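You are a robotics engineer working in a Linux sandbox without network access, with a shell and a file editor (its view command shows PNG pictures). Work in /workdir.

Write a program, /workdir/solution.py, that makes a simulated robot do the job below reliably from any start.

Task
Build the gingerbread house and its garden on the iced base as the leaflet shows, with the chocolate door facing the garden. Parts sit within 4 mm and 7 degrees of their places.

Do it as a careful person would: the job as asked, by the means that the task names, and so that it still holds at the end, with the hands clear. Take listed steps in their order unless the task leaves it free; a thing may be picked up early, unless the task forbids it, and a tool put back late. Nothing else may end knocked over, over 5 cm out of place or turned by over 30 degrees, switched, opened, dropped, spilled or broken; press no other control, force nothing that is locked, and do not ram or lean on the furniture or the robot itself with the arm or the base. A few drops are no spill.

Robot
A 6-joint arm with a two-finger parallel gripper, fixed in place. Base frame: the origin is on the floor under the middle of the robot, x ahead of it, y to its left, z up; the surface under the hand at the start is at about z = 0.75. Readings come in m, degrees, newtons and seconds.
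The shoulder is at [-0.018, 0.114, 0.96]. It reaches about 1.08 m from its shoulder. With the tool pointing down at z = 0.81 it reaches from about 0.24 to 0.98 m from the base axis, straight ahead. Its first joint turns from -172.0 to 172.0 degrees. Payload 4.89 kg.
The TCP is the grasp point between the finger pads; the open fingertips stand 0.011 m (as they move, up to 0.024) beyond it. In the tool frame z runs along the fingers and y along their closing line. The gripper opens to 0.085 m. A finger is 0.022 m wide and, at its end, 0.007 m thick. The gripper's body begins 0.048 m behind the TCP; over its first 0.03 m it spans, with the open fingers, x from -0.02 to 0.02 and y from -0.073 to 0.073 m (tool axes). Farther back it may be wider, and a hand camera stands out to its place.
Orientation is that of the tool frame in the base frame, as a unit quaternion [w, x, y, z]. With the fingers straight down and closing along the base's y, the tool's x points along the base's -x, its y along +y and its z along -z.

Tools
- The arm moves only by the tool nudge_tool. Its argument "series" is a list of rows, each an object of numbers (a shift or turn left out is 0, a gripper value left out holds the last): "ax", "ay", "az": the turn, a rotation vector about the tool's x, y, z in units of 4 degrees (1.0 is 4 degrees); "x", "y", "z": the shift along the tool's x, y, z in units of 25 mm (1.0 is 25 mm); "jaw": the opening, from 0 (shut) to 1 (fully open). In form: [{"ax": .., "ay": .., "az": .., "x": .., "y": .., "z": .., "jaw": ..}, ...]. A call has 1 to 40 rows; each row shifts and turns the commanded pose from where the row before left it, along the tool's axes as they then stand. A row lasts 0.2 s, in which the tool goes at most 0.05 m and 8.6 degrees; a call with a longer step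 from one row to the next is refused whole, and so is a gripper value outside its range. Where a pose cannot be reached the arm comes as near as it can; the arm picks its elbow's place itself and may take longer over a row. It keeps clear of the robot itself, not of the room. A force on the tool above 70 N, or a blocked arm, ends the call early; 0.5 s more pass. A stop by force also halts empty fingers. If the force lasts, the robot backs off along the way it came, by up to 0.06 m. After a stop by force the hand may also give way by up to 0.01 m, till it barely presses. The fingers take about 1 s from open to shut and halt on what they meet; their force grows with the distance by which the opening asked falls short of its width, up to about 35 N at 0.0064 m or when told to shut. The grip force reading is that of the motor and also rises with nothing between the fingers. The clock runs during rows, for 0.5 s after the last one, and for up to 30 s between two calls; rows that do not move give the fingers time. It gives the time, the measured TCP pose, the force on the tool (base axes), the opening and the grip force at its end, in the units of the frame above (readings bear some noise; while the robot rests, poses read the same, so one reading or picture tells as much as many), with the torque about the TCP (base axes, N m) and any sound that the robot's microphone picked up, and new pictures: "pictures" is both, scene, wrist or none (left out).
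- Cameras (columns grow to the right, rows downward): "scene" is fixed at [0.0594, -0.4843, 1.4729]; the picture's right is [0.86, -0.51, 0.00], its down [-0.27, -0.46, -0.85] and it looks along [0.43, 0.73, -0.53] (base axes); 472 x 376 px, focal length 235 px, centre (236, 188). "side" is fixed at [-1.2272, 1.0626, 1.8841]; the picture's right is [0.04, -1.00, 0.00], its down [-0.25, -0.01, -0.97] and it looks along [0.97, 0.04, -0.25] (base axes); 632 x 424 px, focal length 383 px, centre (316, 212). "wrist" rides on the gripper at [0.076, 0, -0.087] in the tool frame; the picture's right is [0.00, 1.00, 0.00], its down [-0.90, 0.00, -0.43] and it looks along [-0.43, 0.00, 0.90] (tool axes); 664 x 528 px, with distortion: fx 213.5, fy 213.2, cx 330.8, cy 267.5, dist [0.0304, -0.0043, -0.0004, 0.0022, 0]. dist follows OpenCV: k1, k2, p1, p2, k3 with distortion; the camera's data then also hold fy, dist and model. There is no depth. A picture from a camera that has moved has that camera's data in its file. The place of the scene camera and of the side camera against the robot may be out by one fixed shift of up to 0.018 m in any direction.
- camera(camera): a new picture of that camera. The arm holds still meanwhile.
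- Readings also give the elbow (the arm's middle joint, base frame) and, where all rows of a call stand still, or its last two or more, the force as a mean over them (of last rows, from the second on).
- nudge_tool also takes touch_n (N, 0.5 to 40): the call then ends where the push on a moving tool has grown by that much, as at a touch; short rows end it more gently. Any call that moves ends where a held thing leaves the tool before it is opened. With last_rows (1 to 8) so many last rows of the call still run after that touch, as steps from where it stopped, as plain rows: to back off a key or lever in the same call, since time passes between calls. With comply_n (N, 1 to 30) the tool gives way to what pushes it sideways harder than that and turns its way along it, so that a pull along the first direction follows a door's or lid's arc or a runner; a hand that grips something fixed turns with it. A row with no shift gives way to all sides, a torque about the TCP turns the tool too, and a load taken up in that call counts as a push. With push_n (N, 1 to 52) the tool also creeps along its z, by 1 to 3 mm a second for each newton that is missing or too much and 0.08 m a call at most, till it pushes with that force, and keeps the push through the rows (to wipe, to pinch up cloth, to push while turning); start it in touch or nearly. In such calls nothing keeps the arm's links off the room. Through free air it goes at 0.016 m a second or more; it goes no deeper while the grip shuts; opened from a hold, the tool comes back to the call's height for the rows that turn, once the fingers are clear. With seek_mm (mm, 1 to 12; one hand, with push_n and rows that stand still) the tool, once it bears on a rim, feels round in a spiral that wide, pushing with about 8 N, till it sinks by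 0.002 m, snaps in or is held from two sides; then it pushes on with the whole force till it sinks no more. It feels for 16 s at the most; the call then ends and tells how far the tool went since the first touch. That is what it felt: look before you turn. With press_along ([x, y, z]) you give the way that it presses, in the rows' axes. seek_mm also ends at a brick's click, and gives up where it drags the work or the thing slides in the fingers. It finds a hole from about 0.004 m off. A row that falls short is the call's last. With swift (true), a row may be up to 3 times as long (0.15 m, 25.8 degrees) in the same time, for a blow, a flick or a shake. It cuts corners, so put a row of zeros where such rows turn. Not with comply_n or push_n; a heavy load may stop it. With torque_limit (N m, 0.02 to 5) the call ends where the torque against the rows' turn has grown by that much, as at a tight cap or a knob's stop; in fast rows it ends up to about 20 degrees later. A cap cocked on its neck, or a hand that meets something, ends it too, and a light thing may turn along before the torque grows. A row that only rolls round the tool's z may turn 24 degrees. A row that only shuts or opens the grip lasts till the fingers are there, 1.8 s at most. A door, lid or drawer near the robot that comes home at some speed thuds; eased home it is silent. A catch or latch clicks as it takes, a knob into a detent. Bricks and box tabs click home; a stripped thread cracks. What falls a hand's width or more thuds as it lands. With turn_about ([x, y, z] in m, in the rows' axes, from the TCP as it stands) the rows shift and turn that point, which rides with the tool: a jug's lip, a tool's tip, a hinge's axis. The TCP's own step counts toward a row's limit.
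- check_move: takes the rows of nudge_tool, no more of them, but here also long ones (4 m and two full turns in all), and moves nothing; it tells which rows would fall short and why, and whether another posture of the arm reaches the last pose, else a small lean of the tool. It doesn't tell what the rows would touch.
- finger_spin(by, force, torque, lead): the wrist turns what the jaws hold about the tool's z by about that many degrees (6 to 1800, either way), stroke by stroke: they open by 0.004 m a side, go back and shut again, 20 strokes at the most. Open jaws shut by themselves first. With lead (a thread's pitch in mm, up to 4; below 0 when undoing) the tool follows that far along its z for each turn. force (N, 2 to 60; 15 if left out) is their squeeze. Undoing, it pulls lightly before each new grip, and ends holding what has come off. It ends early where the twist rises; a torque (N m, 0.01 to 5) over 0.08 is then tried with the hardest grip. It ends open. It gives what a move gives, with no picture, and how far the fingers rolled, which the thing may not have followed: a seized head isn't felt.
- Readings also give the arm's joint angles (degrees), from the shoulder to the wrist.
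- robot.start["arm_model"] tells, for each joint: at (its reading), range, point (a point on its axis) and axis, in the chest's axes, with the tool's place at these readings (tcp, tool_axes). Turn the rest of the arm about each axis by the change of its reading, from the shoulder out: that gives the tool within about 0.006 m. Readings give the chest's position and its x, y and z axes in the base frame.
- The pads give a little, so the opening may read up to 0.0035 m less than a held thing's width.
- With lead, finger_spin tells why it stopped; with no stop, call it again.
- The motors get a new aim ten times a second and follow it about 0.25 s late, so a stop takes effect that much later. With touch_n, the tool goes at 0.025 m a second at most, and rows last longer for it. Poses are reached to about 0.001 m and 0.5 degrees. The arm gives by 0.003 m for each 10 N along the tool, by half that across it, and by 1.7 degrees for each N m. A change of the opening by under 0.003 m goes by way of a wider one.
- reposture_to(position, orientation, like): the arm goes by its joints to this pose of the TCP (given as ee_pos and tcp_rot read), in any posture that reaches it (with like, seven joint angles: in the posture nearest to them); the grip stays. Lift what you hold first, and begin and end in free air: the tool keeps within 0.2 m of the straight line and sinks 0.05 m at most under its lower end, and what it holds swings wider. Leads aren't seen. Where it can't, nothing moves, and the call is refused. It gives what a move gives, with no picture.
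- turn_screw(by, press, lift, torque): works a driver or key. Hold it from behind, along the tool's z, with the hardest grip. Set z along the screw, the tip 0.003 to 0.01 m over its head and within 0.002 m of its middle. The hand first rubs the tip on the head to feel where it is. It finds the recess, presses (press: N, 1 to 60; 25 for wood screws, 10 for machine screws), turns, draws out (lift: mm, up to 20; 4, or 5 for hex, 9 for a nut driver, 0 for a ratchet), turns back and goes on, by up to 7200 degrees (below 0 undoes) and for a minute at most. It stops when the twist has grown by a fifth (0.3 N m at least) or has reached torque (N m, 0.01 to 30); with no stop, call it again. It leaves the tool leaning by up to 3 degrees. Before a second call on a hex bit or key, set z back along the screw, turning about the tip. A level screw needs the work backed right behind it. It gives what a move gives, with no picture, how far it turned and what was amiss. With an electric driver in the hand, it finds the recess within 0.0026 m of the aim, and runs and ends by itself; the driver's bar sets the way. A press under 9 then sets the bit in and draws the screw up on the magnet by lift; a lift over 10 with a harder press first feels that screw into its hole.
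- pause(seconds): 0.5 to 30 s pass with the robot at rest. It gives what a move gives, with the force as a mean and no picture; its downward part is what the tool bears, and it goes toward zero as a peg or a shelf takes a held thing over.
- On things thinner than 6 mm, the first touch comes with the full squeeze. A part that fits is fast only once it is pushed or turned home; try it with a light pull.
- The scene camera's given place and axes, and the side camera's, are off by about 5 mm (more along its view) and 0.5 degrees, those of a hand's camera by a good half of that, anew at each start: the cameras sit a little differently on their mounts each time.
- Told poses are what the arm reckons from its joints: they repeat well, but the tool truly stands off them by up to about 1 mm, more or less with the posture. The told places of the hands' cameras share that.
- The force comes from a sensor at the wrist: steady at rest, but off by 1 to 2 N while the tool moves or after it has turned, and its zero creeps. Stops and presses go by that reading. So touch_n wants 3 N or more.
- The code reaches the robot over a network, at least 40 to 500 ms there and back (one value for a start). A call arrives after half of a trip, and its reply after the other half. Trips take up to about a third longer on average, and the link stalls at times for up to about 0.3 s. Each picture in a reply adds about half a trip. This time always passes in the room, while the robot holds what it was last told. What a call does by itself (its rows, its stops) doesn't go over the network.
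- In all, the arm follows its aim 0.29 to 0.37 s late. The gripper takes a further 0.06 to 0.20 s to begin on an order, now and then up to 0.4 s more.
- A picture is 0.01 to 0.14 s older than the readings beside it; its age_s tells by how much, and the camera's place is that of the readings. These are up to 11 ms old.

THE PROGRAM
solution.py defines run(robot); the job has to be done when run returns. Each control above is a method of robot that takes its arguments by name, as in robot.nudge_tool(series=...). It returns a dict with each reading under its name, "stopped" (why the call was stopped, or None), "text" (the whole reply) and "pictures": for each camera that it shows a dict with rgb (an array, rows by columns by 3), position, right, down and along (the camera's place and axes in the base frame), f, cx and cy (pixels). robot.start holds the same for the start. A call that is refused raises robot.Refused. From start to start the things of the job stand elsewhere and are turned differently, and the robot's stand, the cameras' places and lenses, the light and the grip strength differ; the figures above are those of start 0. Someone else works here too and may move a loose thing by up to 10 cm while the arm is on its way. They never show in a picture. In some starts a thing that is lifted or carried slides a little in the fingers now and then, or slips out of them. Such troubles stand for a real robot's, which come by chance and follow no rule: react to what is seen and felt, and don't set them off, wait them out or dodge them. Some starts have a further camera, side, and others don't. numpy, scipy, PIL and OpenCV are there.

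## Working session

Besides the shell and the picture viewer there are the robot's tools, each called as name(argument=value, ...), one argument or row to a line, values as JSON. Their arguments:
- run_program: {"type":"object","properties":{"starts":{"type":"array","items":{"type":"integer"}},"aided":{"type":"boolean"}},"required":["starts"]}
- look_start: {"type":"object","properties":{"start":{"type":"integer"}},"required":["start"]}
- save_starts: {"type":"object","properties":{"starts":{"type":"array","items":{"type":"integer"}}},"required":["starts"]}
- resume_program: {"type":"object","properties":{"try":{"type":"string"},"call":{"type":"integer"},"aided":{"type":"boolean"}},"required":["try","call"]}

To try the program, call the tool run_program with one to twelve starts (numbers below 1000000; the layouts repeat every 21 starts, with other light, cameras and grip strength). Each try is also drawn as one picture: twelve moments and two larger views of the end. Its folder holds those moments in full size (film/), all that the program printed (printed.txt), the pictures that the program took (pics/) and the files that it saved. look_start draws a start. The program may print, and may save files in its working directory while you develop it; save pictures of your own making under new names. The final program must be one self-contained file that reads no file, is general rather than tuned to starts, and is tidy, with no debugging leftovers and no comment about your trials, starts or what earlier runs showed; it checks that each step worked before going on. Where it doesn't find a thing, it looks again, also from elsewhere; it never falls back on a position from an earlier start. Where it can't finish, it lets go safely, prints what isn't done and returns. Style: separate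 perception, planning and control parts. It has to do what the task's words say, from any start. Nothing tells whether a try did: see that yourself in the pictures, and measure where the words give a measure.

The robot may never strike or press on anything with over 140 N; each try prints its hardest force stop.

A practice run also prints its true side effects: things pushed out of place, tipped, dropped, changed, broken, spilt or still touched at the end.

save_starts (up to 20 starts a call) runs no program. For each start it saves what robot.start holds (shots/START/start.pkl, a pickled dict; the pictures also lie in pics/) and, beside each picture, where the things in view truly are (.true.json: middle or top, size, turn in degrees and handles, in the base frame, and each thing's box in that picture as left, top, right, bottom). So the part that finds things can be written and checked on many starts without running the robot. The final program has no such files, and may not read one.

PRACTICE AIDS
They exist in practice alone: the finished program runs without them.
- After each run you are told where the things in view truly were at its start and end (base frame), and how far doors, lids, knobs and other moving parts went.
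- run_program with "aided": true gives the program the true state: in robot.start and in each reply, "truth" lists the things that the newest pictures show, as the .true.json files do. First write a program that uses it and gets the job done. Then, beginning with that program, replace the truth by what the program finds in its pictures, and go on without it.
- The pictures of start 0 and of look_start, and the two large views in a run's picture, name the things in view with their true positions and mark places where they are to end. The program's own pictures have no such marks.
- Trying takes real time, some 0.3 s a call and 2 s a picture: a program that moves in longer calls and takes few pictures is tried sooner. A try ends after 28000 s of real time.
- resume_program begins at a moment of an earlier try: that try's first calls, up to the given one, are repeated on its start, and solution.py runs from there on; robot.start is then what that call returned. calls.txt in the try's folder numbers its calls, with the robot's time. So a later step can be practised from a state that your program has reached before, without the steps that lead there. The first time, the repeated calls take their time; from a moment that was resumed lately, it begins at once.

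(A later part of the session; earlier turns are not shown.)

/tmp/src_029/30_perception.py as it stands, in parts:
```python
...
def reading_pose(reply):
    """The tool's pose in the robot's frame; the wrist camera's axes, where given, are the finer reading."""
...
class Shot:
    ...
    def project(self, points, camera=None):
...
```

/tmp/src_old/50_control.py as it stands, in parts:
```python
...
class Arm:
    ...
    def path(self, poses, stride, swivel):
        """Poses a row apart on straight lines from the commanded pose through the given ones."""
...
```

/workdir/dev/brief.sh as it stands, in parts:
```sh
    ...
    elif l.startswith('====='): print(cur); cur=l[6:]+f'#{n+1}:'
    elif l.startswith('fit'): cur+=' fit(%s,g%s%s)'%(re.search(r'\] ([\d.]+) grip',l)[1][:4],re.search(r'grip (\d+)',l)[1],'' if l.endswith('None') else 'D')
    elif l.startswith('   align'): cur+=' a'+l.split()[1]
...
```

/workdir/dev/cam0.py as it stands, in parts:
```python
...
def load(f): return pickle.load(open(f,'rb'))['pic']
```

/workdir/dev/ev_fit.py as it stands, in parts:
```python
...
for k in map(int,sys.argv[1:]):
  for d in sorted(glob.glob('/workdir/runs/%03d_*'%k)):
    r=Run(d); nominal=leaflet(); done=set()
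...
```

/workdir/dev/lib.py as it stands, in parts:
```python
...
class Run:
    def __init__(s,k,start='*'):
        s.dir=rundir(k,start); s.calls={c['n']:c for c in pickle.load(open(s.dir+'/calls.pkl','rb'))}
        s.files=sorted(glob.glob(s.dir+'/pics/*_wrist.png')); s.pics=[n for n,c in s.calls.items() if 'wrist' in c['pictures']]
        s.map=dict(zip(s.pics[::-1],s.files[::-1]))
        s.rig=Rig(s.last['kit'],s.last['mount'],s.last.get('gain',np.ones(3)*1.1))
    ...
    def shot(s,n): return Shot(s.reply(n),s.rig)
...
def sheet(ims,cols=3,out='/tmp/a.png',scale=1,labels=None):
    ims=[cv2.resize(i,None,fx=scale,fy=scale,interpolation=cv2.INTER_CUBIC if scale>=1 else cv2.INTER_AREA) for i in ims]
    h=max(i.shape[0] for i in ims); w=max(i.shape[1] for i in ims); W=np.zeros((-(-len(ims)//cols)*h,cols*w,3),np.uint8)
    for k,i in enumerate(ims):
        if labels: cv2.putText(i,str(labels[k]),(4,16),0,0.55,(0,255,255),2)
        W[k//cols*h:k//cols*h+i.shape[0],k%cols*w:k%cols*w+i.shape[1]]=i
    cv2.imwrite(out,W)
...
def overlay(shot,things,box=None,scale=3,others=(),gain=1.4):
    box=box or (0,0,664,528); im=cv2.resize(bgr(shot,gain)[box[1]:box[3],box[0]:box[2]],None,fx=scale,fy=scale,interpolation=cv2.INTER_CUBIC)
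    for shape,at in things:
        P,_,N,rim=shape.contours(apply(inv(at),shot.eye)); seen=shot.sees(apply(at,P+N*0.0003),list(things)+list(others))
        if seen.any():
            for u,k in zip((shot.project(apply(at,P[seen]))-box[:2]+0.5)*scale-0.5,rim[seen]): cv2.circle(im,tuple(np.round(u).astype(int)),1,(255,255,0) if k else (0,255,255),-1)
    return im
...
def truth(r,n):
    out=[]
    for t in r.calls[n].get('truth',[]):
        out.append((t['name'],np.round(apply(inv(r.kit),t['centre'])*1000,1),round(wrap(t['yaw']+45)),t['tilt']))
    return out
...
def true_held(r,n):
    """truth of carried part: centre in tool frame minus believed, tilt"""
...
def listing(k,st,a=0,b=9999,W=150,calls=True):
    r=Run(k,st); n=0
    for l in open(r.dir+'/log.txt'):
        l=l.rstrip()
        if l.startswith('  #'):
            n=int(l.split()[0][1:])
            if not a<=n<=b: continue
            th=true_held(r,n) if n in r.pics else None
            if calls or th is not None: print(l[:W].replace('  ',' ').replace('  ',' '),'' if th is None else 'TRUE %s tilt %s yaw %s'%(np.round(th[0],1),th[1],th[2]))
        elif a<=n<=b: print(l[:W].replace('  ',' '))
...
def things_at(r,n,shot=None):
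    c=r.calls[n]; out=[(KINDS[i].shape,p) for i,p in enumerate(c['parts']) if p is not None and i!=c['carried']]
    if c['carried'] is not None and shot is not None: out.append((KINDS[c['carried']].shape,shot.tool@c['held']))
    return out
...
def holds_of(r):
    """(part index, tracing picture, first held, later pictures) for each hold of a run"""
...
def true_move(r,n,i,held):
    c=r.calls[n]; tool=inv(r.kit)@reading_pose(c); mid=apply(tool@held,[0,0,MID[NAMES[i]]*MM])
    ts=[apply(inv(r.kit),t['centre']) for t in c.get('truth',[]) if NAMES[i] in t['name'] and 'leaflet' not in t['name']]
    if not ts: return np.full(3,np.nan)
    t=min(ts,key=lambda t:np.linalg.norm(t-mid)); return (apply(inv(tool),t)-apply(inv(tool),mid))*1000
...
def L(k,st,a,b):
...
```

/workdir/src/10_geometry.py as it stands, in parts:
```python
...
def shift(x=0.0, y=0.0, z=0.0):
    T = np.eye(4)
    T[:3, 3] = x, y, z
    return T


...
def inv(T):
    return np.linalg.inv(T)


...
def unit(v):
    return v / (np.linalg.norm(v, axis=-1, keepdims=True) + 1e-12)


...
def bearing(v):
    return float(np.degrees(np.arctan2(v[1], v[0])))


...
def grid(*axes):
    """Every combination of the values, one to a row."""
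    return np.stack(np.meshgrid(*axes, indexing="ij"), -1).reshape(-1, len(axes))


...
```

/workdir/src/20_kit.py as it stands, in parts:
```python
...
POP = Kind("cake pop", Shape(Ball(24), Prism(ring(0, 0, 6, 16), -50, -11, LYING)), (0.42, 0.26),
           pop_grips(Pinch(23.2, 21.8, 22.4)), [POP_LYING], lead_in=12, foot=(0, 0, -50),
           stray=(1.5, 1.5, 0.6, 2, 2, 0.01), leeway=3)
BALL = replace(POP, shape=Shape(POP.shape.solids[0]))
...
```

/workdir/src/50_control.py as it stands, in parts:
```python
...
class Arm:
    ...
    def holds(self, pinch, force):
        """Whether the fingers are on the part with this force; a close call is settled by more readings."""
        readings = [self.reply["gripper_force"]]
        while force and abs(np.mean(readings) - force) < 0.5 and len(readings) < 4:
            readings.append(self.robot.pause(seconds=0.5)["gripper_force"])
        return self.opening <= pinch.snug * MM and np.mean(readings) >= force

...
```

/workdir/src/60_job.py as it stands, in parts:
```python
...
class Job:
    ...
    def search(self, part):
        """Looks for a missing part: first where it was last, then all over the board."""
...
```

```bash
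cd /workdir/dev && cat > /tmp/t.py <<'E'
from lib import *
L(30,114,264,288); print(); L(30,116,256,277)
E
python3 - < /tmp/t.py
```

```text
 #264 n35 [ 134.8 -183.9 63.7] h-69 l44 F[5.5, 1.7, 2.6] w0.0353 g0.0 
fit cake pop [ 131.76 -176.63 -6.02 74.30 -52.47 89.18] [-0.06 1.02 0.33 -1.24 0.00 -0.23] 0.89 grip
 #265 n3 [ 135.3 -185.4 57.0] h-70 l44 F[5.8, 1.5, 2.2] w0.0353 g0.1 
 #266 n12 [ 135.5 -184.5 9.0] h-70 l44 F[0.7, 0.4, -0.4] w0.0353 g0.1 T4 
 #267 n1 [ 135.5 -184.6 9.1] h-70 l44 F[0.0, 0.5, -0.4] w0.0221 g0.0 STOP 1: the held thing left the tool; the commanded 
 #268 c [ 135.5 -184.6 9.1] h-70 l44 F[0.0, 0.5, -0.4] w0.0221 g0.0 taken 
 #269 n5 [ 134.1 -184.6 22.9] h-70 l44 F[0.2, 0.0, -1.0] w0.0221 g0.2 TRUE [-3.1, -0.5, 2.8] t77 y22
 follow 0.63 [-0.22 0.06 -0.29 0.00 0.00 0.00] 0.65
 #270 n11 [ 115.7 -163.2 40.0] h-39 l40 F[-0.8, -0.1, 0.3] w0.0221 g0.8 T5 TRUE [-2.6, 0.1, 2.8] t69 y48
 follow 0.67 [-0.22 0.04 -0.30 0.00 0.00 0.00] 0.71
 #271 n10 [ 96.5 -141.2 48.9] h-8 l36 F[0.0, 0.2, -0.4] w0.0221 g0.4 T5 TRUE [-2.5, -0.1, 3.2] t57 y84
 follow 0.62 [-0.16 0.02 -0.21 0.00 0.00 0.00] 0.66
 #272 n11 [ 75.7 -117.7 59.6] h27 l34 F[-0.9, 0.1, -0.9] w0.0221 g0.1 T5 TRUE [-2.8, 0.4, 2.8] t39 y129
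 follow 0.64 [ 0.19 0.03 0.28 0.00 0.00 0.00] 0.56
 #273 n10 [ 57.4 -95.5 65.9] h57 l33 F[-1.5, -0.6, -0.2] w0.0221 g0.1 T5 TRUE [-2.6, 0.0, 2.4] t21 y160
 follow 0.55 [-0.19 0.02 -0.26 0.00 0.00 0.00] 0.55
 #274 n12 [ 35.6 -71.2 66.6] h90 l35 F[-1.6, -0.6, -0.3] w0.0221 g0.0 T5 TRUE [-2.1, 0.1, 2.9] t3 y-172
 follow 0.67 [-0.23 0.02 -0.32 0.00 0.00 0.00] 0.73
 #275 n4 [ 36.0 -70.6 64.6] h90 l35 F[-1.4, -0.7, -0.6] w0.0221 g0.6 
 #276 n4 [ 36.6 -71.3 64.1] h90 l35 F[-1.5, 0.2, -0.2] w0.0221 g0.1 
 #277 n4 [ 36.0 -70.9 64.3] h90 l35 F[-1.4, 0.0, -0.1] w0.0221 g0.2 
 #278 n7 [ 35.4 -71.4 57.4] h90 l35 F[-0.2, -0.2, -0.1] w0.0221 g0.0 T5 TRUE [0.9, -0.1, -4.5] t16 y-172
 follow 0.37 [-1.65 -0.02 -2.35 -0.00 -0.00 -0.00] 0.79
 seated [ 0.44 -0.67 10.42 -0.05 -0.09 0.25] [ 0.52 -0.71 10.42 0.52 -0.71 10.42] True
 #279 n3 [ 36.1 -70.9 65.4] h90 l35 F[-0.1, -0.3, 0.1] w0.0221 g0.0 TRUE [40.0, -15.4, 9.4] t82 y139
 follow 0.02 [-3.48 0.02 -4.91 -0.00 -0.00 -0.00] 0.02
trouble: it has slipped in the fingers
 landing [ 131.76 -176.63 -6.02 74.30 -52.47 89.18]
 #280 n40 [ 125.1 -173.3 56.4] h-55 l42 F[4.6, 2.2, 1.6] w0.0221 g0.1 T8 
 #281 n8 [ 134.6 -184.1 34.2] h-71 l44 F[0.4, -0.2, 0.8] w0.0221 g0.0 T8 
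 #282 n3 [ 134.6 -184.1 34.2] h-71 l44 F[0.1, -0.2, 0.1] w0.0221 g0.1 T5 
 #283 n16 [ 135.1 -185.5 8.7] h-71 l44 F[-0.2, -0.5, -0.6] w0.0221 g0.0 T3 
 #284 n1 [ 135.1 -185.5 8.6] h-70 l44 F[0.0, -0.3, -0.2] w0.0261 g0.1 
 #285 n1 [ 135.1 -185.5 8.7] h-70 l44 F[-0.1, -0.6, -0.2] w0.03 g0.0 
 #286 n7 [ 134.3 -185.6 63.7] h-70 l44 F[0.4, 0.2, 0.0] w0.03 g0.0 
 #287 n32 [ 0.5 -20.4 189.6] h90 l10 F[-5.7, -1.6, -2.9] w0.0399 g0.1 
 #288 n32 [ 134.8 -184.6 64.1] h-70 l44 F[0.2, 0.3, -0.6] w0.0353 g0.1 
fit cake pop [ 131.73 -178.04 -6.02 73.92 -52.78 88.72] [-0.24 0.50 1.30 -0.59 0.00 -0.11] 0.0 grip 
trouble: it is not where it was

 #256 n22 [ -29.4 -164.9 62.1] h-180 l52 F[3.3, -1.7, 0.1] w0.0352 g0.1 
fit cake pop [ -18.59 -165.80 -6.02 1.42 -79.59 1.70] [ 0.02 -0.78 -0.09 2.01 0.00 0.37] 0.915 grip 
 #257 n3 [ -28.6 -165.5 56.0] h-178 l52 F[2.2, -2.4, 1.0] w0.0352 g0.0 
 #258 n12 [ -30.0 -166.9 6.9] h-178 l52 F[-0.1, -0.1, -1.1] w0.0352 g0.0 T4 
 #259 n1 [ -30.0 -166.9 6.9] h-178 l52 F[-0.3, -0.2, -0.9] w0.0216 g0.2 STOP 1: the held thing left the tool; the comman 
 #260 c [ -30.0 -166.9 6.9] h-178 l52 F[-0.3, -0.2, -0.9] w0.0216 g0.2 taken 
 #261 n5 [ -29.4 -166.2 21.2] h-178 l52 F[0.4, 1.0, -1.5] w0.0216 g0.1 TRUE [-4.1, -0.3, 3.3] t76 y-86
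 follow 0.45 [-0.92 -0.02 -1.75 0.00 0.00 0.00] 0.6
 #262 n12 [ -31.3 -137.4 43.4] h155 l34 F[-1.5, 0.2, 1.0] w0.0216 g0.5 T5 TRUE [-5.0, -0.7, 3.9] t54 y-105
 follow 0.45 [-0.94 -0.00 -1.79 0.00 0.00 0.00] 0.56
 #263 n12 [ -33.9 -103.8 67.3] h124 l20 F[-0.8, 1.0, 0.4] w0.0216 g0.3 T5 TRUE [-5.3, -0.1, 3.1] t29 y-138
 follow 0.44 [-1.27 0.00 -2.44 -0.00 -0.00 -0.00] 0.63
 #264 n14 [-35.8 -68.7 69.4] h90 l28 F[0.8, 1.5, 0.4] w0.0216 g0.3 T5 TRUE [-5.1, -0.1, 4.0] t5 y-171
 follow 0.52 [-0.92 -0.00 -1.76 0.00 0.00 0.00] 0.82
 #265 n5 [-35.8 -68.6 66.5] h90 l27 F[0.9, -0.1, 0.3] w0.0216 g0.0 T5 TRUE [-4.5, -0.1, 4.9] t5 y-171
 #266 n4 [-35.6 -68.7 65.4] h90 l28 F[0.7, 0.2, -0.1] w0.0216 g0.1 
 #267 n4 [-36.4 -68.3 64.4] h90 l28 F[1.0, -0.4, 0.2] w0.0216 g0.3 
 #268 n7 [-36.3 -68.2 57.7] h90 l27 F[0.0, -0.3, 0.0] w0.0216 g0.0 T5 TRUE [32.0, 10.2, 5.4] t82 y-136
 follow 0.0 [ -6.77 -0.00 -13.04 -0.00 0.00 -0.00] 0.06
 seated [-0.10 -0.06 7.51 0.00 0.16 0.15] [-0.24 -0.06 7.51 -0.24 -0.06 7.51] False
 #269 n4 [-36.6 -68.4 68.4] h90 l27 F[-0.6, 0.5, -0.7] w0.0216 g0.1 TRUE [36.8, 9.9, 14.9] t82 y-136
 follow 0.03 [-2.25 -0.01 -4.33 0.00 -0.00 0.00] 0.02
trouble: it has slipped in the fingers
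 landing [ -18.59 -165.80 -6.02 1.42 -79.59 1.70]
 #270 n35 [ -30.3 -166.0 33.0] h-178 l52 F[1.2, -3.8, -2.5] w0.0216 g0.1 T8 
 #271 n3 [ -29.1 -165.7 33.0] h-178 l52 F[-0.1, 0.9, 1.0] w0.0216 g0.0 T5 
 #272 n16 [ -28.6 -166.2 6.4] h-178 l52 F[0.2, -1.7, -0.1] w0.0216 g0.0 T3 
 #273 n1 [ -28.6 -166.2 6.5] h-178 l52 F[0.0, -1.8, -0.3] w0.0256 g0.0 
 #274 n1 [ -28.6 -166.2 6.5] h-178 l52 F[0.0, -1.5, -0.5] w0.0308 g0.1 
 #275 n7 [ -28.6 -165.7 60.9] h-178 l52 F[-0.9, -1.1, -0.9] w0.0308 g0.0 
 #276 n24 [ 0.7 -19.7 190.0] h90 l10 F[0.7, 1.4, -0.7] w0.0396 g0.1 
 #277 n19 [ -25.3 -165.3 65.2] h170 l36 F[-0.7, 0.3, 0.1] w0.0356 g0.1 
fit cake pop [ -18.59 -165.80 -6.02 1.42 -79.59 1.70] [ 0.00 -0.00 -0.00 0.00 0.00 0.00] 0.0 grip 3 
trouble: it is not where it was
```

```bash
cd /workdir/dev && sed -i 's/l=re.sub(r. t\[\\d.\]+.,..,l,1)/l=re.sub(r" t[\\d.]+","",l,count=1)/' lib.py && cat > /tmp/t.py <<'E'
from lib import *
rows=[]
for d in sorted(glob.glob('/workdir/runs/0[123]*_*')):
    if not os.path.exists(d+'/calls.pkl'): continue
    calls=pickle.load(open(d+'/calls.pkl','rb'))
    for j,c in enumerate(calls):
        if 'crash' in c.get('text',''): print('CRASH',d[-12:],c.get('n'),c.get('width'),c.get('gripper_force'),[round(r.get('jaw',0)*85,1) for r in c['args'].get('series',[])[:3]], [l for l in c['text'].split('\n') if 'crash' in l][0][:80])
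        s=c['args'].get('series') if 'args' in c else None
        if s and len(s)<=2 and set(s[-1])=={'jaw'} and 15<s[-1]['jaw']*85<22.6 and c['width']<0.0235 and j and any('pop' in t['name'] and np.linalg.norm(np.subtract(t['centre'],c['ee_pos']))<0.034 for cc in calls[max(0,j-4):j] for t in cc.get('truth',[])):
            later=[]
            for cc in calls[j+1:j+14]:
                if any('jaw' in r for r in cc['args'].get('series',[])): break
                if cc['call']!='camera': later.append((cc['width'],cc['gripper_force']))
            slide=''
            try:
                r=Run(d); th=true_held(r,c['n']+2); slide=None if th is None else round(float(np.linalg.norm(th[0])),1)
            except Exception as e: pass
            rows.append((round(c['width']*1000,1),round(s[-1]['jaw']*85,1),c['gripper_force'],'L' if 'left the tool' in c['text'] else '-',(np.mean(later,0)*[1000,1]).round(1).tolist() if later else None,slide,d[-12:].replace('_start','/'),c['n']))
for r in sorted(rows,key=lambda r:r[0]): print(*r)
E
python3 - < /tmp/t.py
```

```text
CRASH s/015_start0 152 0.0147 34.9 [6.6] heard: crash
CRASH s/016_start0 16 0.0147 29.6 [20.0, 7.0] heard: crash
CRASH s/016_start0 39 0.0101 13.9 [16.0, 12.0, 11.3] heard: crash
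18.9 17.0 2.9 - [18.9, 2.9] None /022/10 59
18.9 17.0 4.8 L [18.5, 3.3] None s/022/7 60
19.6 19.0 2.0 - [19.6, 1.8] None /022/10 54
19.6 20.7 2.9 - [19.6, 2.6] 1.0 025/111 300
19.6 21.8 25.0 - [22.4, 0.2] 0.2 030/117 348
19.9 20.0 13.5 - [20.6, 0.7] None /022/10 49
20.0 19.0 2.0 - [19.6, 1.3] None s/022/7 55
20.4 20.0 2.0 L [20.4, 1.1] None s/022/7 50
20.5 20.7 0.1 - None None 025/111 337
20.5 20.7 0.6 - [20.5, 0.1] None 025/111 406
20.5 20.7 0.7 - [20.6, 0.6] None 025/111 435
20.5 21.8 14.7 - [22.0, 0.1] 1.2 030/115 250
20.7 20.7 0.9 L [20.7, 0.5] None 025/111 167
20.7 20.7 0.5 - [20.7, 0.2] None 025/111 171
20.7 20.7 1.4 - [20.7, 0.3] None 025/111 173
20.7 20.7 0.3 - None None 025/111 180
20.7 20.7 1.0 - [20.7, 0.2] None 025/111 181
20.7 20.7 0.4 - [20.7, 0.0] None 025/111 185
20.7 20.7 0.7 - [20.7, 0.8] None 025/111 251
20.7 20.7 1.0 - [20.7, 0.3] None 025/111 271
20.7 20.7 0.5 - [20.7, 0.6] None 025/111 275
20.7 20.7 0.0 - None None 025/111 319
20.7 20.7 0.4 - None None 025/111 320
20.7 20.7 0.2 - None None 025/111 321
20.7 20.7 0.1 - None None 025/111 322
20.7 20.7 0.3 - None None 025/111 323
20.7 21.1 0.1 - None None 025/111 346
20.7 20.7 0.4 - None None 025/111 347
20.7 20.7 0.0 - None None 025/111 356
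20.7 20.7 0.8 - [20.7, 0.6] None 025/111 357
20.7 20.7 0.5 - [20.7, 0.2] None 025/111 361
20.7 20.7 0.9 - [20.7, 0.4] None 025/111 365
20.7 20.7 0.6 - [20.7, 0.2] None 025/111 409
20.8 21.8 2.3 - [20.8, 2.4] 0.5 028/109 55
20.9 21.8 2.3 - [20.9, 2.6] 1.1 029/108 246
20.9 21.8 2.4 - [21.0, 1.8] 1.4 030/113 274
21.1 21.0 2.9 - [20.7, 2.4] None s/022/7 45
21.2 20.7 0.1 - None None 025/111 177
21.2 20.7 0.1 - None None 025/111 178
21.2 20.7 0.0 - None None 025/111 179
21.2 20.7 0.4 - [21.2, 0.3] None 025/111 187
21.2 20.7 0.2 - [21.2, 0.6] None 025/111 191
21.2 20.7 0.4 - [21.2, 0.2] None 025/111 195
21.2 20.7 0.5 - [21.2, 0.3] None 025/111 199
21.2 20.7 0.7 - [21.2, 0.2] None 025/111 203
21.2 20.7 0.0 - [21.2, 0.0] None 025/111 207
21.2 20.7 0.2 - [21.2, 0.0] None 025/111 211
21.2 20.7 1.0 - [20.7, 0.4] None 025/111 230
21.2 20.7 0.6 - [20.7, 0.7] None 025/111 234
21.2 20.7 0.8 - [21.2, 0.6] None 025/111 238
21.2 20.7 0.7 - [21.2, 0.1] None 025/111 242
21.2 20.7 0.9 - [20.7, 0.6] None 025/111 255
21.2 20.7 1.1 - [20.7, 0.2] None 025/111 259
21.2 20.7 0.5 - [21.2, 0.3] None 025/111 263
21.2 20.7 0.3 - [21.2, 0.5] None 025/111 267
21.2 21.1 1.0 - [21.2, 0.8] None 025/111 292
21.2 20.7 1.1 - [21.2, 0.8] None 025/111 296
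21.2 20.7 1.1 - [21.2, 0.2] None 025/111 324
21.2 20.7 0.2 - None None 025/111 328
21.2 20.7 0.4 - [21.2, 0.2] None 025/111 329
21.2 20.7 0.1 - None None 025/111 332
21.2 20.7 0.0 - None None 025/111 333
21.2 20.7 0.1 - None None 025/111 334
21.2 20.7 0.0 - None None 025/111 335
21.2 20.7 0.0 - None None 025/111 336
21.2 21.5 0.1 - None None 025/111 345
21.2 20.7 0.2 - None None 025/111 348
21.2 20.7 0.2 - None None 025/111 349
21.2 20.7 0.1 - None None 025/111 350
21.2 20.7 0.1 - None None 025/111 351
21.2 20.7 0.1 - None None 025/111 352
21.2 20.7 0.0 - None None 025/111 353
21.2 20.7 0.1 - None None 025/111 354
21.2 20.7 0.1 - None None 025/111 355
21.2 20.7 0.1 - [21.2, 0.5] None 025/111 369
21.2 20.7 0.4 - [21.2, 0.4] None 025/111 373
21.2 20.7 0.1 - [21.2, 0.1] None 025/111 377
21.2 21.1 0.3 - None None 025/111 401
21.2 20.7 0.0 - None None 025/111 402
21.2 20.7 0.2 - None None 025/111 403
21.2 20.7 0.1 - None None 025/111 404
21.2 20.7 0.1 - None None 025/111 405
21.2 20.7 0.2 - None None 025/111 413
21.2 20.7 0.5 - [21.2, 0.0] None 025/111 414
21.2 20.7 0.2 - None None 025/111 416
21.2 20.7 0.3 - [21.2, 0.4] None 025/111 417
21.2 20.7 0.0 - None None 025/111 421
21.2 20.7 0.2 - [21.2, 0.1] None 025/111 422
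21.2 20.7 0.0 - None None 025/111 426
21.2 20.7 0.1 - [21.2, 0.2] None 025/111 427
21.2 20.7 0.0 - [21.2, 0.1] None 025/111 431
21.5 21.8 0.3 - [21.5, 0.4] 0.8 030/113 339
21.5 21.8 0.1 L [21.5, 0.2] 8.1 030/117 312
21.6 21.5 1.3 - [21.6, 0.8] None 025/109 176
21.6 21.1 1.1 - [21.6, 0.8] None 025/111 163
21.6 21.5 0.7 - [21.2, 0.3] None 025/111 222
21.6 21.1 0.6 - [21.2, 0.3] None 025/111 226
21.6 20.7 0.9 - [21.2, 0.3] None 025/111 244
21.6 20.7 0.6 - [21.6, 0.2] None 025/111 248
21.6 21.9 0.2 L None None 025/111 316
21.6 21.5 0.1 - None None 025/111 317
21.6 21.1 0.1 - None None 025/111 318
21.6 21.8 0.1 L [21.6, 0.2] 1.3 029/110 241
21.6 21.8 0.1 L [22.0, 0.4] 0.5 030/115 310
21.7 21.0 1.1 - [21.7, 1.3] None /022/10 44
21.8 21.5 1.6 - [21.8, 1.3] None s/022/7 40
21.8 21.8 0.6 - [21.8, 0.6] 1.1 030/117 331
21.8 21.8 0.6 - [21.8, 0.6] 0.9 030/117 363
22.0 21.5 1.1 - [22.0, 0.8] None /022/10 39
22.0 21.5 1.7 - [22.0, 1.2] 0.5 025/107 187
22.0 21.8 1.4 - [22.0, 1.0] 0.9 028/107 65
22.0 21.8 0.1 L [22.3, 0.3] 0.5 028/107 99
22.0 21.8 1.2 L [22.0, 1.1] 1.3 029/106 346
22.0 21.8 0.5 - [22.3, 1.1] 2.1 029/108 214
22.0 21.8 0.2 L [22.0, 0.1] 12.7 030/113 327
22.0 21.8 1.2 - [21.9, 0.9] 1.0 030/113 368
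22.0 21.8 1.2 - [22.0, 1.0] 1.7 030/113 382
22.0 21.8 1.1 - [22.0, 0.9] 1.0 030/115 276
22.1 21.9 0.5 - [22.1, 0.4] None 025/111 158
22.1 21.5 0.2 - None None 025/111 162
22.1 21.9 0.0 - None None 025/111 221
22.1 21.9 0.1 - None None 025/111 290
22.1 21.5 0.4 - None None 025/111 291
22.1 21.8 0.9 - [22.0, 0.6] 0.6 028/109 74
22.1 21.8 1.0 - [22.1, 0.4] 0.6 028/111 53
22.1 21.8 0.0 L [22.1, 0.2] 4.3 030/114 267
22.3 22.3 0.7 L [22.3, 0.2] None 025/107 163
22.3 21.5 1.6 - [22.0, 1.0] 0.5 025/107 170
22.3 22.3 0.8 - [22.3, 0.4] None 025/107 182
22.3 21.9 0.4 - None None 025/107 186
22.3 21.9 0.5 - [22.3, 0.1] None 025/109 174
22.3 22.3 0.1 - None None 025/111 220
22.3 22.3 0.9 - [22.3, 0.1] None 025/111 313
22.3 22.3 0.0 - None None 025/111 343
22.3 21.9 0.1 - None None 025/111 344
22.3 21.8 0.8 - [22.3, 0.9] 0.4 028/107 82
22.3 21.8 1.4 - [22.1, 0.3] 1.0 028/109 42
22.3 21.8 1.1 - [22.3, 1.0] 0.7 028/109 87
22.3 21.8 1.0 - [22.3, 0.7] 0.5 028/111 69
22.3 21.8 0.5 - [22.3, 0.4] 1.0 029/108 229
22.3 21.8 0.8 - [22.0, 0.6] 1.4 030/113 257
22.3 21.8 0.9 - [22.3, 0.5] 0.9 030/113 292
22.4 22.0 0.6 - [22.4, 0.7] None /022/10 34
22.4 21.8 1.1 - [22.0, 1.2] 0.3 029/106 309
22.4 21.8 1.0 - [22.0, 0.6] 1.0 029/106 326
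22.4 21.8 0.7 - [22.0, 0.6] 1.4 029/110 225
22.4 21.8 0.7 - [22.4, 0.5] 2.0 030/112 256
22.4 21.8 1.3 - [22.0, 0.9] 22.3 030/112 298
22.4 21.8 0.9 - [22.4, 0.4] 0.7 030/114 247
22.4 21.8 1.9 - [22.0, 1.1] 0.8 030/115 294
22.4 21.8 0.9 - [22.0, 0.6] 0.7 030/116 245
22.6 22.0 1.3 - [22.6, 0.7] None s/022/7 35
22.6 22.3 0.8 - [22.6, 0.6] None s/022/7 69
22.6 21.8 0.4 - None None 030/117 362
22.7 22.3 0.7 - [22.4, 0.8] None /022/10 68
22.7 21.9 1.2 - [22.3, 0.6] None 025/107 166
22.8 22.3 0.7 - [22.8, 0.4] None 025/109 170
22.8 22.3 0.0 - None None 025/111 157
22.8 22.3 0.1 - None None 025/111 289
22.8 21.8 1.3 - None None 029/106 308
22.8 21.8 1.8 L None None 030/112 296
22.8 21.8 2.2 L None None 030/112 297
22.9 21.8 1.6 - None None 030/115 293
22.9 21.8 1.8 - None None 030/117 347
23.1 22.5 0.5 - [23.1, 0.2] None /022/10 29
23.3 22.5 0.5 - [23.3, 0.2] None s/022/7 30
```

```bash
cd /workdir/dev && grep -il "broken\|crush" ../runs/02[2-9]*/*.txt ../runs/03*/*.txt 2>/dev/null | head; ls ../runs/030_start114; cat > /tmp/t.py <<'E'
from lib import *
spec=[(o,l,4) for o,l in grid((-24,-12,0,12,24),(-36,-44,-52))]+[(h+o,0,a) for h,o,a in grid((0,180),range(-45,46,15),(-6,0,6)) if np.tan(np.radians(abs(o)))*(13+(a if h else -a))<9.5]
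for k in (28,29,30):
  for d in sorted(glob.glob('/workdir/runs/%03d_*'%k)):
    r=Run(d); n=0; g=None; out=[]
    for l in open(d+'/log.txt'):
        if l.startswith('  #'): n=int(l.split()[0][1:])
        if l.startswith('fit cake'): out.append((n,int(re.search(r'grip (\d+)',l)[1])))
    for n,g in out:
        cams=[m for m in range(n,n+8) if m in r.calls and r.calls[m]['call']=='camera']
        if not cams or g>=len(spec): continue
        m=cams[0]; c=r.calls[m-1]; i=r.calls[m+1]['carried']
        if i is None: continue
        held=r.calls[m+1]['held']; tool=inv(r.kit)@reading_pose(c)
        def off(q):
            T=inv(r.kit)@reading_pose(r.calls[q]); v=true_move(r,q,i,held); return (T[:3,:3]@v)
        pose=tool@held; ax=np.array([-pose[:3,2]*[1,1,0],np.cross([0,0,1],-pose[:3,2]),[0,0,1]]); ax=unit(ax)
        tt=[t for t in truth(r,m) if 'pop' in t[0] and np.linalg.norm(t[1]-tool[:3,3]*1000)<45]
        print(d[-12:].replace('_start','/'),m,'g%d'%g,np.array(spec[g],int).tolist(),'L' if 'left the' in c['text'] else '-','w%.1f'%(c['width']*1000),c['gripper_force'],'open',round(r.calls[n]['width']*1000),'shut',(ax@off(m)).round(1).tolist(),'lift',(ax@off(m+1)).round(1).tolist(),'dt %.1f'%(c['time']-r.calls[m-2]['time']))
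E
python3 - < /tmp/t.py
```

```text
calls.pkl
calls.txt
film
film.png
log.txt
pics
printed.txt
solution.py
028/107 66 g15 [-45, 0, 6] - w22.0 1.4 open 35 shut [0.5, 0.2, -0.3] lift [0.7, 0.2, -0.5] dt 2.2
028/107 83 g7 [0, -44, 4] - w22.3 0.8 open 35 shut [0.6, -0.2, -0.3] lift [0.3, 0.2, 0.1] dt 1.3
028/109 43 g27 [30, 0, 0] - w22.3 1.4 open 35 shut [0.1, 0.7, -0.4] lift [0.1, 0.9, -0.5] dt 1.0
028/109 56 g7 [0, -44, 4] - w20.8 2.3 open 35 shut [0.2, 0.3, -0.1] lift [0.3, 0.4, -0.1] dt 1.0
028/109 75 g31 [150, 0, -6] - w22.1 0.9 open 36 shut [0.2, 0.6, 0.2] lift [0.2, 0.5, -0.3] dt 1.2
028/109 88 g7 [0, -44, 4] - w22.3 1.1 open 36 shut [0.2, 0.6, -0.1] lift [-0.1, 0.6, 0.3] dt 1.5
028/111 54 g12 [24, -36, 4] - w22.1 1.0 open 36 shut [0.7, -0.1, -0.5] lift [0.5, 0.0, 0.3] dt 1.3
028/111 70 g7 [0, -44, 4] - w22.3 1.0 open 35 shut [0.2, 0.0, -0.5] lift [0.3, -0.1, -0.3] dt 1.6
029/106 310 g30 [135, 0, -6] - w22.4 1.1 open 28 shut [0.2, 0.4, -0.7] lift [0.1, 0.2, 0.1] dt 1.7
029/106 327 g10 [12, -44, 4] - w22.4 1.0 open 35 shut [0.8, 0.1, -0.6] lift [0.7, 0.4, -0.6] dt 1.3
029/106 347 g7 [0, -44, 4] L w22.0 1.2 open 35 shut [1.0, -0.6, -0.6] lift [0.9, -0.8, -0.5] dt 2.2
029/108 215 g7 [0, -44, 4] - w22.0 0.5 open 36 shut [1.6, 1.1, 1.1] lift [1.8, 0.5, 1.0] dt 1.5
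029/108 230 g4 [-12, -44, 4] - w22.3 0.5 open 35 shut [0.5, 0.8, 0.4] lift [0.7, 0.7, 0.3] dt 1.6
029/110 226 g4 [-12, -44, 4] - w22.4 0.7 open 36 shut [0.9, 0.5, 0.2] lift [1.2, -0.0, 0.8] dt 1.2
029/110 242 g7 [0, -44, 4] L w21.6 0.1 open 35 shut [0.6, -0.0, 0.2] lift [1.1, -0.5, 0.5] dt 2.2
030/112 257 g3 [-12, -36, 4] - w22.4 0.7 open 30 shut [0.4, 0.3, -0.1] lift [-0.1, 1.9, -0.8] dt 1.3
030/112 299 g0 [-24, -36, 4] - w22.4 1.3 open 35 shut [-12.3, -18.6, -0.1] lift [-12.5, -18.5, 0.7] dt 1.7
030/112 299 g1 [-24, -44, 4] - w22.4 1.3 open 35 shut [-12.3, -18.6, -0.1] lift [-12.5, -18.5, 0.7] dt 1.7
030/113 258 g32 [150, 0, 0] - w22.3 0.8 open 28 shut [1.0, 0.5, 0.8] lift [1.4, -0.0, 0.0] dt 1.2
030/113 275 g7 [0, -44, 4] - w20.9 2.4 open 35 shut [0.2, -1.6, -0.2] lift [1.0, -0.9, -0.4] dt 1.4
030/113 293 g9 [12, -36, 4] - w22.3 0.9 open 35 shut [0.2, -1.0, -0.2] lift [0.6, -0.8, 0.0] dt 1.2
030/113 328 g9 [12, -36, 4] L w22.0 0.2 open 35 shut [0.5, 0.2, -0.2] lift [0.8, -0.3, -12.7] dt 2.1
030/113 328 g6 [0, -36, 4] L w22.0 0.2 open 35 shut [0.5, 0.2, -0.2] lift [0.8, -0.3, -12.7] dt 2.1
030/113 340 g6 [0, -36, 4] - w21.5 0.3 open 36 shut [-0.3, -0.2, -0.2] lift [0.2, -0.7, 0.0] dt 1.4
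030/113 369 g4 [-12, -44, 4] - w22.0 1.2 open 36 shut [1.0, 0.1, -0.7] lift [0.6, -0.1, -0.8] dt 1.2
030/113 383 g7 [0, -44, 4] - w22.0 1.2 open 36 shut [1.4, 0.4, -0.2] lift [1.6, 0.2, 0.0] dt 1.3
030/114 248 g10 [12, -44, 4] - w22.4 0.9 open 35 shut [0.4, -0.2, -0.4] lift [0.5, -0.5, -0.2] dt 1.1
030/114 268 g7 [0, -44, 4] L w22.1 0.0 open 35 shut [0.6, 1.0, -0.4] lift [-0.3, 0.5, -4.2] dt 2.1
030/115 251 g6 [0, -36, 4] - w20.5 14.7 open 35 shut [0.2, 0.9, -0.6] lift [0.2, 1.0, -0.5] dt 1.5
030/115 277 g6 [0, -36, 4] - w22.0 1.1 open 35 shut [0.7, 0.1, -0.6] lift [0.1, 0.2, -1.0] dt 1.5
030/115 295 g15 [-45, 0, 6] - w22.4 1.9 open 35 shut [0.6, 0.0, -0.7] lift [0.7, 0.2, -0.3] dt 2.2
030/115 311 g7 [0, -44, 4] L w21.6 0.1 open 35 shut [0.1, -0.3, -0.6] lift [0.4, 0.2, -0.1] dt 2.5
030/116 246 g34 [165, 0, 0] - w22.4 0.9 open 35 shut [-0.2, 0.5, 0.0] lift [-0.5, 0.5, 0.1] dt 1.2
030/116 260 g8 [0, -52, 4] L w21.6 0.2 open 35 shut [0.0, 0.4, 0.0] lift [0.1, 0.3, -5.3] dt 2.0
030/117 313 g22 [0, 0, 0] L w21.5 0.1 open 35 shut [-0.4, 0.1, -0.3] lift [-0.6, 0.0, -8.1] dt 1.9
030/117 332 g9 [12, -36, 4] - w21.8 0.6 open 31 shut [0.6, -0.2, -0.2] lift [1.1, 0.1, -0.2] dt 1.3
030/117 349 g29 [45, 0, 6] - w19.6 25.0 open 35 shut [-0.0, -0.2, 0.3] lift [-0.0, -0.1, 0.1] dt 1.7
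030/117 364 g7 [0, -44, 4] - w21.8 0.6 open 35 shut [-0.1, -1.0, -0.3] lift [0.8, -0.3, -0.2] dt 1.5
```

```bash
cd /workdir/dev && cat > /tmp/t.py <<'E'
from lib import *
ims=[];labs=[]
for k,st,n0 in [(30,112,257),(30,113,293),(30,116,260),(30,117,332),(29,108,247)]:
    r=Run(k,st); i,n0,held,pics=[h for h in holds_of(r) if h[1]==n0][0]
    for n in (n0,pics[0],pics[2],pics[min(len(pics)-1,5 if st!=116 else 3)],pics[min(len(pics)-1,6 if st!=116 else 4)]):
        s=r.shot(n); ims.append(overlay(s,[(POP.shape,s.tool@held)],(295,185,375,300),2.4,gain=1.15)); labs.append(f'{st} {n}')
ims=[ims[5*j+i] for i in range(5) for j in range(5)]; labs=[labs[5*j+i] for i in range(5) for j in range(5)]
sheet(ims[:5]+ims[5:10]+ims[15:20],8,labels=labs[:10]+labs[15:20])
r=Run(30,112)
for n in r.pics:
    t=[x for x in truth(r,n) if 'pop' in x[0] and x[1][1]>-50]
    if t and (n<14 or 245<n<260): print(n,t[0][1:],None if r.calls[n]['parts'][9] is None else round(bearing(r.calls[n]['parts'][9][:3,2]),1))
E
python3 - < /tmp/t.py
```

```text
1 (array([214.40,  -6.80,  -9.60]), -108, 79) None
2 (array([214.40,  -6.80,  -9.60]), -108, 79) None
3 (array([214.40,  -6.80,  -9.60]), -108, 79) None
4 (array([214.40,  -6.80,  -9.60]), -108, 79) None
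5 (array([176.10, 127.50,  -9.60]), 19, 79) None
6 (array([214.40,  -6.80,  -9.60]), -108, 79) None
7 (array([214.40,  -6.80,  -9.60]), -108, 79) None
8 (array([214.40,  -6.80,  -9.60]), -108, 79) None
9 (array([214.40,  -6.80,  -9.60]), -108, 79) 161.7
10 (array([214.40,  -6.80,  -9.60]), -108, 79) 161.7
11 (array([214.40,  -6.80,  -9.60]), -108, 79) 161.7
12 (array([214.40,  -6.80,  -9.60]), -108, 79) 161.7
13 (array([214.40,  -6.80,  -9.60]), -108, 79) 161.7
248 (array([213.70,  -7.50,  -9.60]), -108, 79) 161.7
249 (array([213.70,  -7.50,  -9.60]), -108, 79) 161.7
252 (array([213.70,  -7.50,  -9.60]), -108, 79) 161.7
253 (array([213.70,  -7.50,  -9.60]), -108, 79) 161.7
257 (array([214.40,  -8.20,  -9.60]), -107, 80) 163.3
258 (array([214.40,  -6.80,   4.40]), -105, 79) 163.3
259 (array([196.00, -40.80,  21.40]), -118, 59) 163.3
```

View /tmp/a.png

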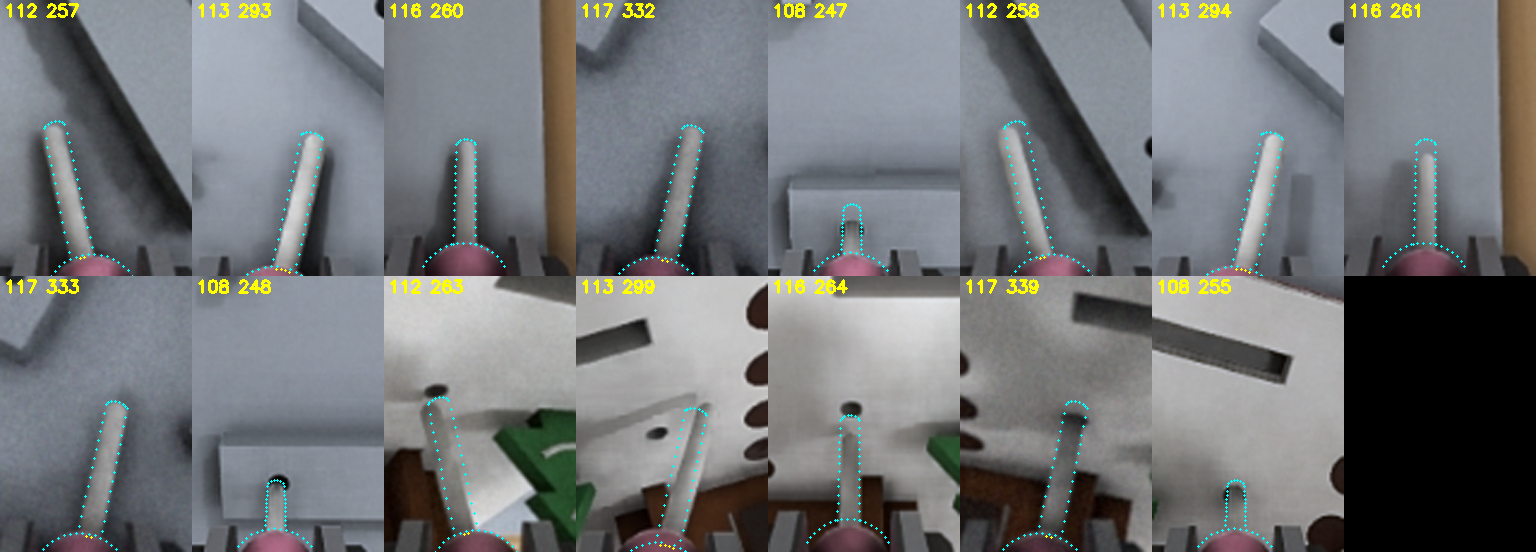

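```bash
cd /workdir/dev && cat > /tmp/t.py <<'E'
from lib import *
for st in (113,115,117):
    r=Run(30,st); n=0
    for l in open(r.dir+'/log.txt'):
        if l.startswith('  #'): n=int(l.split()[0][1:])
        if l.startswith('   inspect cake') or (l.startswith('search cake') and n>340):
            t=[(x[1][:2].round(1).tolist(),x[3]) for x in truth(r,n) if 'pop' in x[0] and abs(x[1][0])<50]
            v=re.findall(r'\[([^\]]*)\]',l)[-1].split()[:3]
            print(st,n,l.split()[0],v,l.split()[-1],t)
r=Run(30,113); ims=[]
for n in (468,469,470):
    s=r.shot(n); u=s.project(np.array([[-0.036,-0.058,0.039]]))[0].astype(int)
    ims.append(overlay(s,[(BALL.shape,shift(-0.036,-0.058,0.0386))],(u[0]-40,u[1]-40,u[0]+40,u[1]+40),3.5,others=things_at(r,n)[:9]))
r=Run(30,117)
for n in (509,510,511):
    s=r.shot(n); u=s.project(np.array([[-0.036,-0.058,0.039]]))[0].astype(int)
    ims.append(overlay(s,[(BALL.shape,shift(-0.036,-0.058,0.0386))],(u[0]-40,u[1]-40,u[0]+40,u[1]+40),3.5,others=things_at(r,n)[:9]))
sheet(ims,6)
E
python3 - < /tmp/t.py
```

```text
113 357 inspect ['-2.12', '-0.33', '0.07'] 0.625 [([-36.0, -57.0], 0)]
113 361 search ['28.04', '180.92', '-6.02'] 0.0 [([-36.0, -57.0], 0)]
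113 364 search ['-37.76', '-57.23', '38.56'] 0.609 [([-36.0, -57.0], 0)]
113 400 inspect ['-1.78', '0.06', '0.12'] 0.979 [([-36.0, -57.0], 0), ([36.8, -57.9], 0)]
113 470 inspect ['-0.14', '0.55', '0.17'] 0.701 [([-36.0, -57.0], 0), ([36.8, -57.9], 0)]
113 470 inspect ['1.28', '0.10', '0.26'] 0.91 [([-36.0, -57.0], 0), ([36.8, -57.9], 0)]
113 473 search ['50.19', '338.59', '-31.69'] 0.0 [([-36.0, -57.0], 0), ([36.8, -57.9], 0)]
113 476 search ['31.06', '189.91', '16.51'] 0.0 [([-36.0, -57.0], 0), ([36.8, -57.9], 0)]
113 479 search ['45.58', '39.78', '82.00'] 0.0 [([-36.0, -57.0], 0), ([36.8, -57.9], 0)]
113 482 search ['-37.68', '-57.31', '38.57'] 0.599 [([-36.0, -57.0], 0), ([36.8, -57.9], 0)]
113 486 search ['-123.63', '68.55', '36.03'] 0.099 [([-36.0, -57.0], 0), ([36.8, -57.9], 0)]
113 489 search ['-37.70', '-57.22', '38.57'] 0.635 [([-36.0, -57.0], 0), ([36.8, -57.9], 0)]
113 492 inspect ['0.01', '0.33', '0.20'] 0.653 [([-36.0, -57.0], 0), ([36.8, -57.9], 0)]
113 492 inspect ['0.27', '0.02', '0.22'] 0.944 [([-36.0, -57.0], 0), ([36.8, -57.9], 0)]
115 289 inspect ['-1.04', '0.38', '0.10'] 0.938 [([-36.0, -58.1], 0)]
115 323 inspect ['-1.25', '-0.28', '-0.02'] 0.812 [([-36.0, -58.1], 0), ([34.7, -57.9], 0)]
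115 394 inspect ['0.27', '0.04', '0.08'] 0.812 [([-36.0, -58.1], 0), ([34.7, -57.9], 0)]
115 394 inspect ['1.07', '0.71', '0.17'] 0.688 [([-36.0, -58.1], 0), ([34.7, -57.9], 0)]
117 343 inspect ['-0.01', '-0.33', '0.14'] 0.875 [([-36.1, -59.1], 0)]
117 376 inspect ['0.30', '-1.43', '-0.09'] 0.729 [([-36.1, -59.1], 0), ([34.6, -59.2], 1)]
117 511 inspect ['-0.29', '-0.27', '0.00'] 0.688 [([-36.1, -59.1], 0), ([33.2, -59.2], 5)]
117 511 inspect ['0.29', '-2.76', '-0.10'] 0.736 [([-36.1, -59.1], 0), ([33.2, -59.2], 5)]
117 514 search ['-32.83', '295.41', '-44.71'] 0.0 [([33.2, -59.2], 5)]
117 517 search ['30.62', '-59.23', '38.29'] 0.729 [([-36.1, -59.1], 0), ([33.2, -59.2], 5)]
117 532 inspect ['-1.33', '-0.25', '-0.01'] 0.583 [([-36.1, -59.1], 0), ([34.6, -59.2], 1)]
117 532 inspect ['-1.51', '-0.35', '-0.24'] 0.583 [([-36.1, -59.1], 0), ([34.6, -59.2], 1)]
117 536 search ['-37.95', '293.02', '-47.56'] 0.0 [([34.6, -59.2], 1)]
117 539 search ['-33.64', '196.74', '-14.64'] 0.0 [([34.6, -59.2], 1)]
117 542 search ['33.20', '-59.11', '38.51'] 0.75 [([-36.1, -59.1], 0), ([34.6, -59.2], 1)]
117 562 inspect ['0.20', '-0.06', '-0.03'] 0.667 [([-36.1, -59.1], 0), ([34.6, -59.2], 1)]
117 565 inspect ['-0.10', '-0.07', '0.09'] 0.667 [([-36.1, -59.1], 0), ([34.6, -59.2], 1)]
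117 565 inspect ['-0.55', '-0.21', '-0.08'] 0.819 [([-36.1, -59.1], 0), ([34.6, -59.2], 1)]
```

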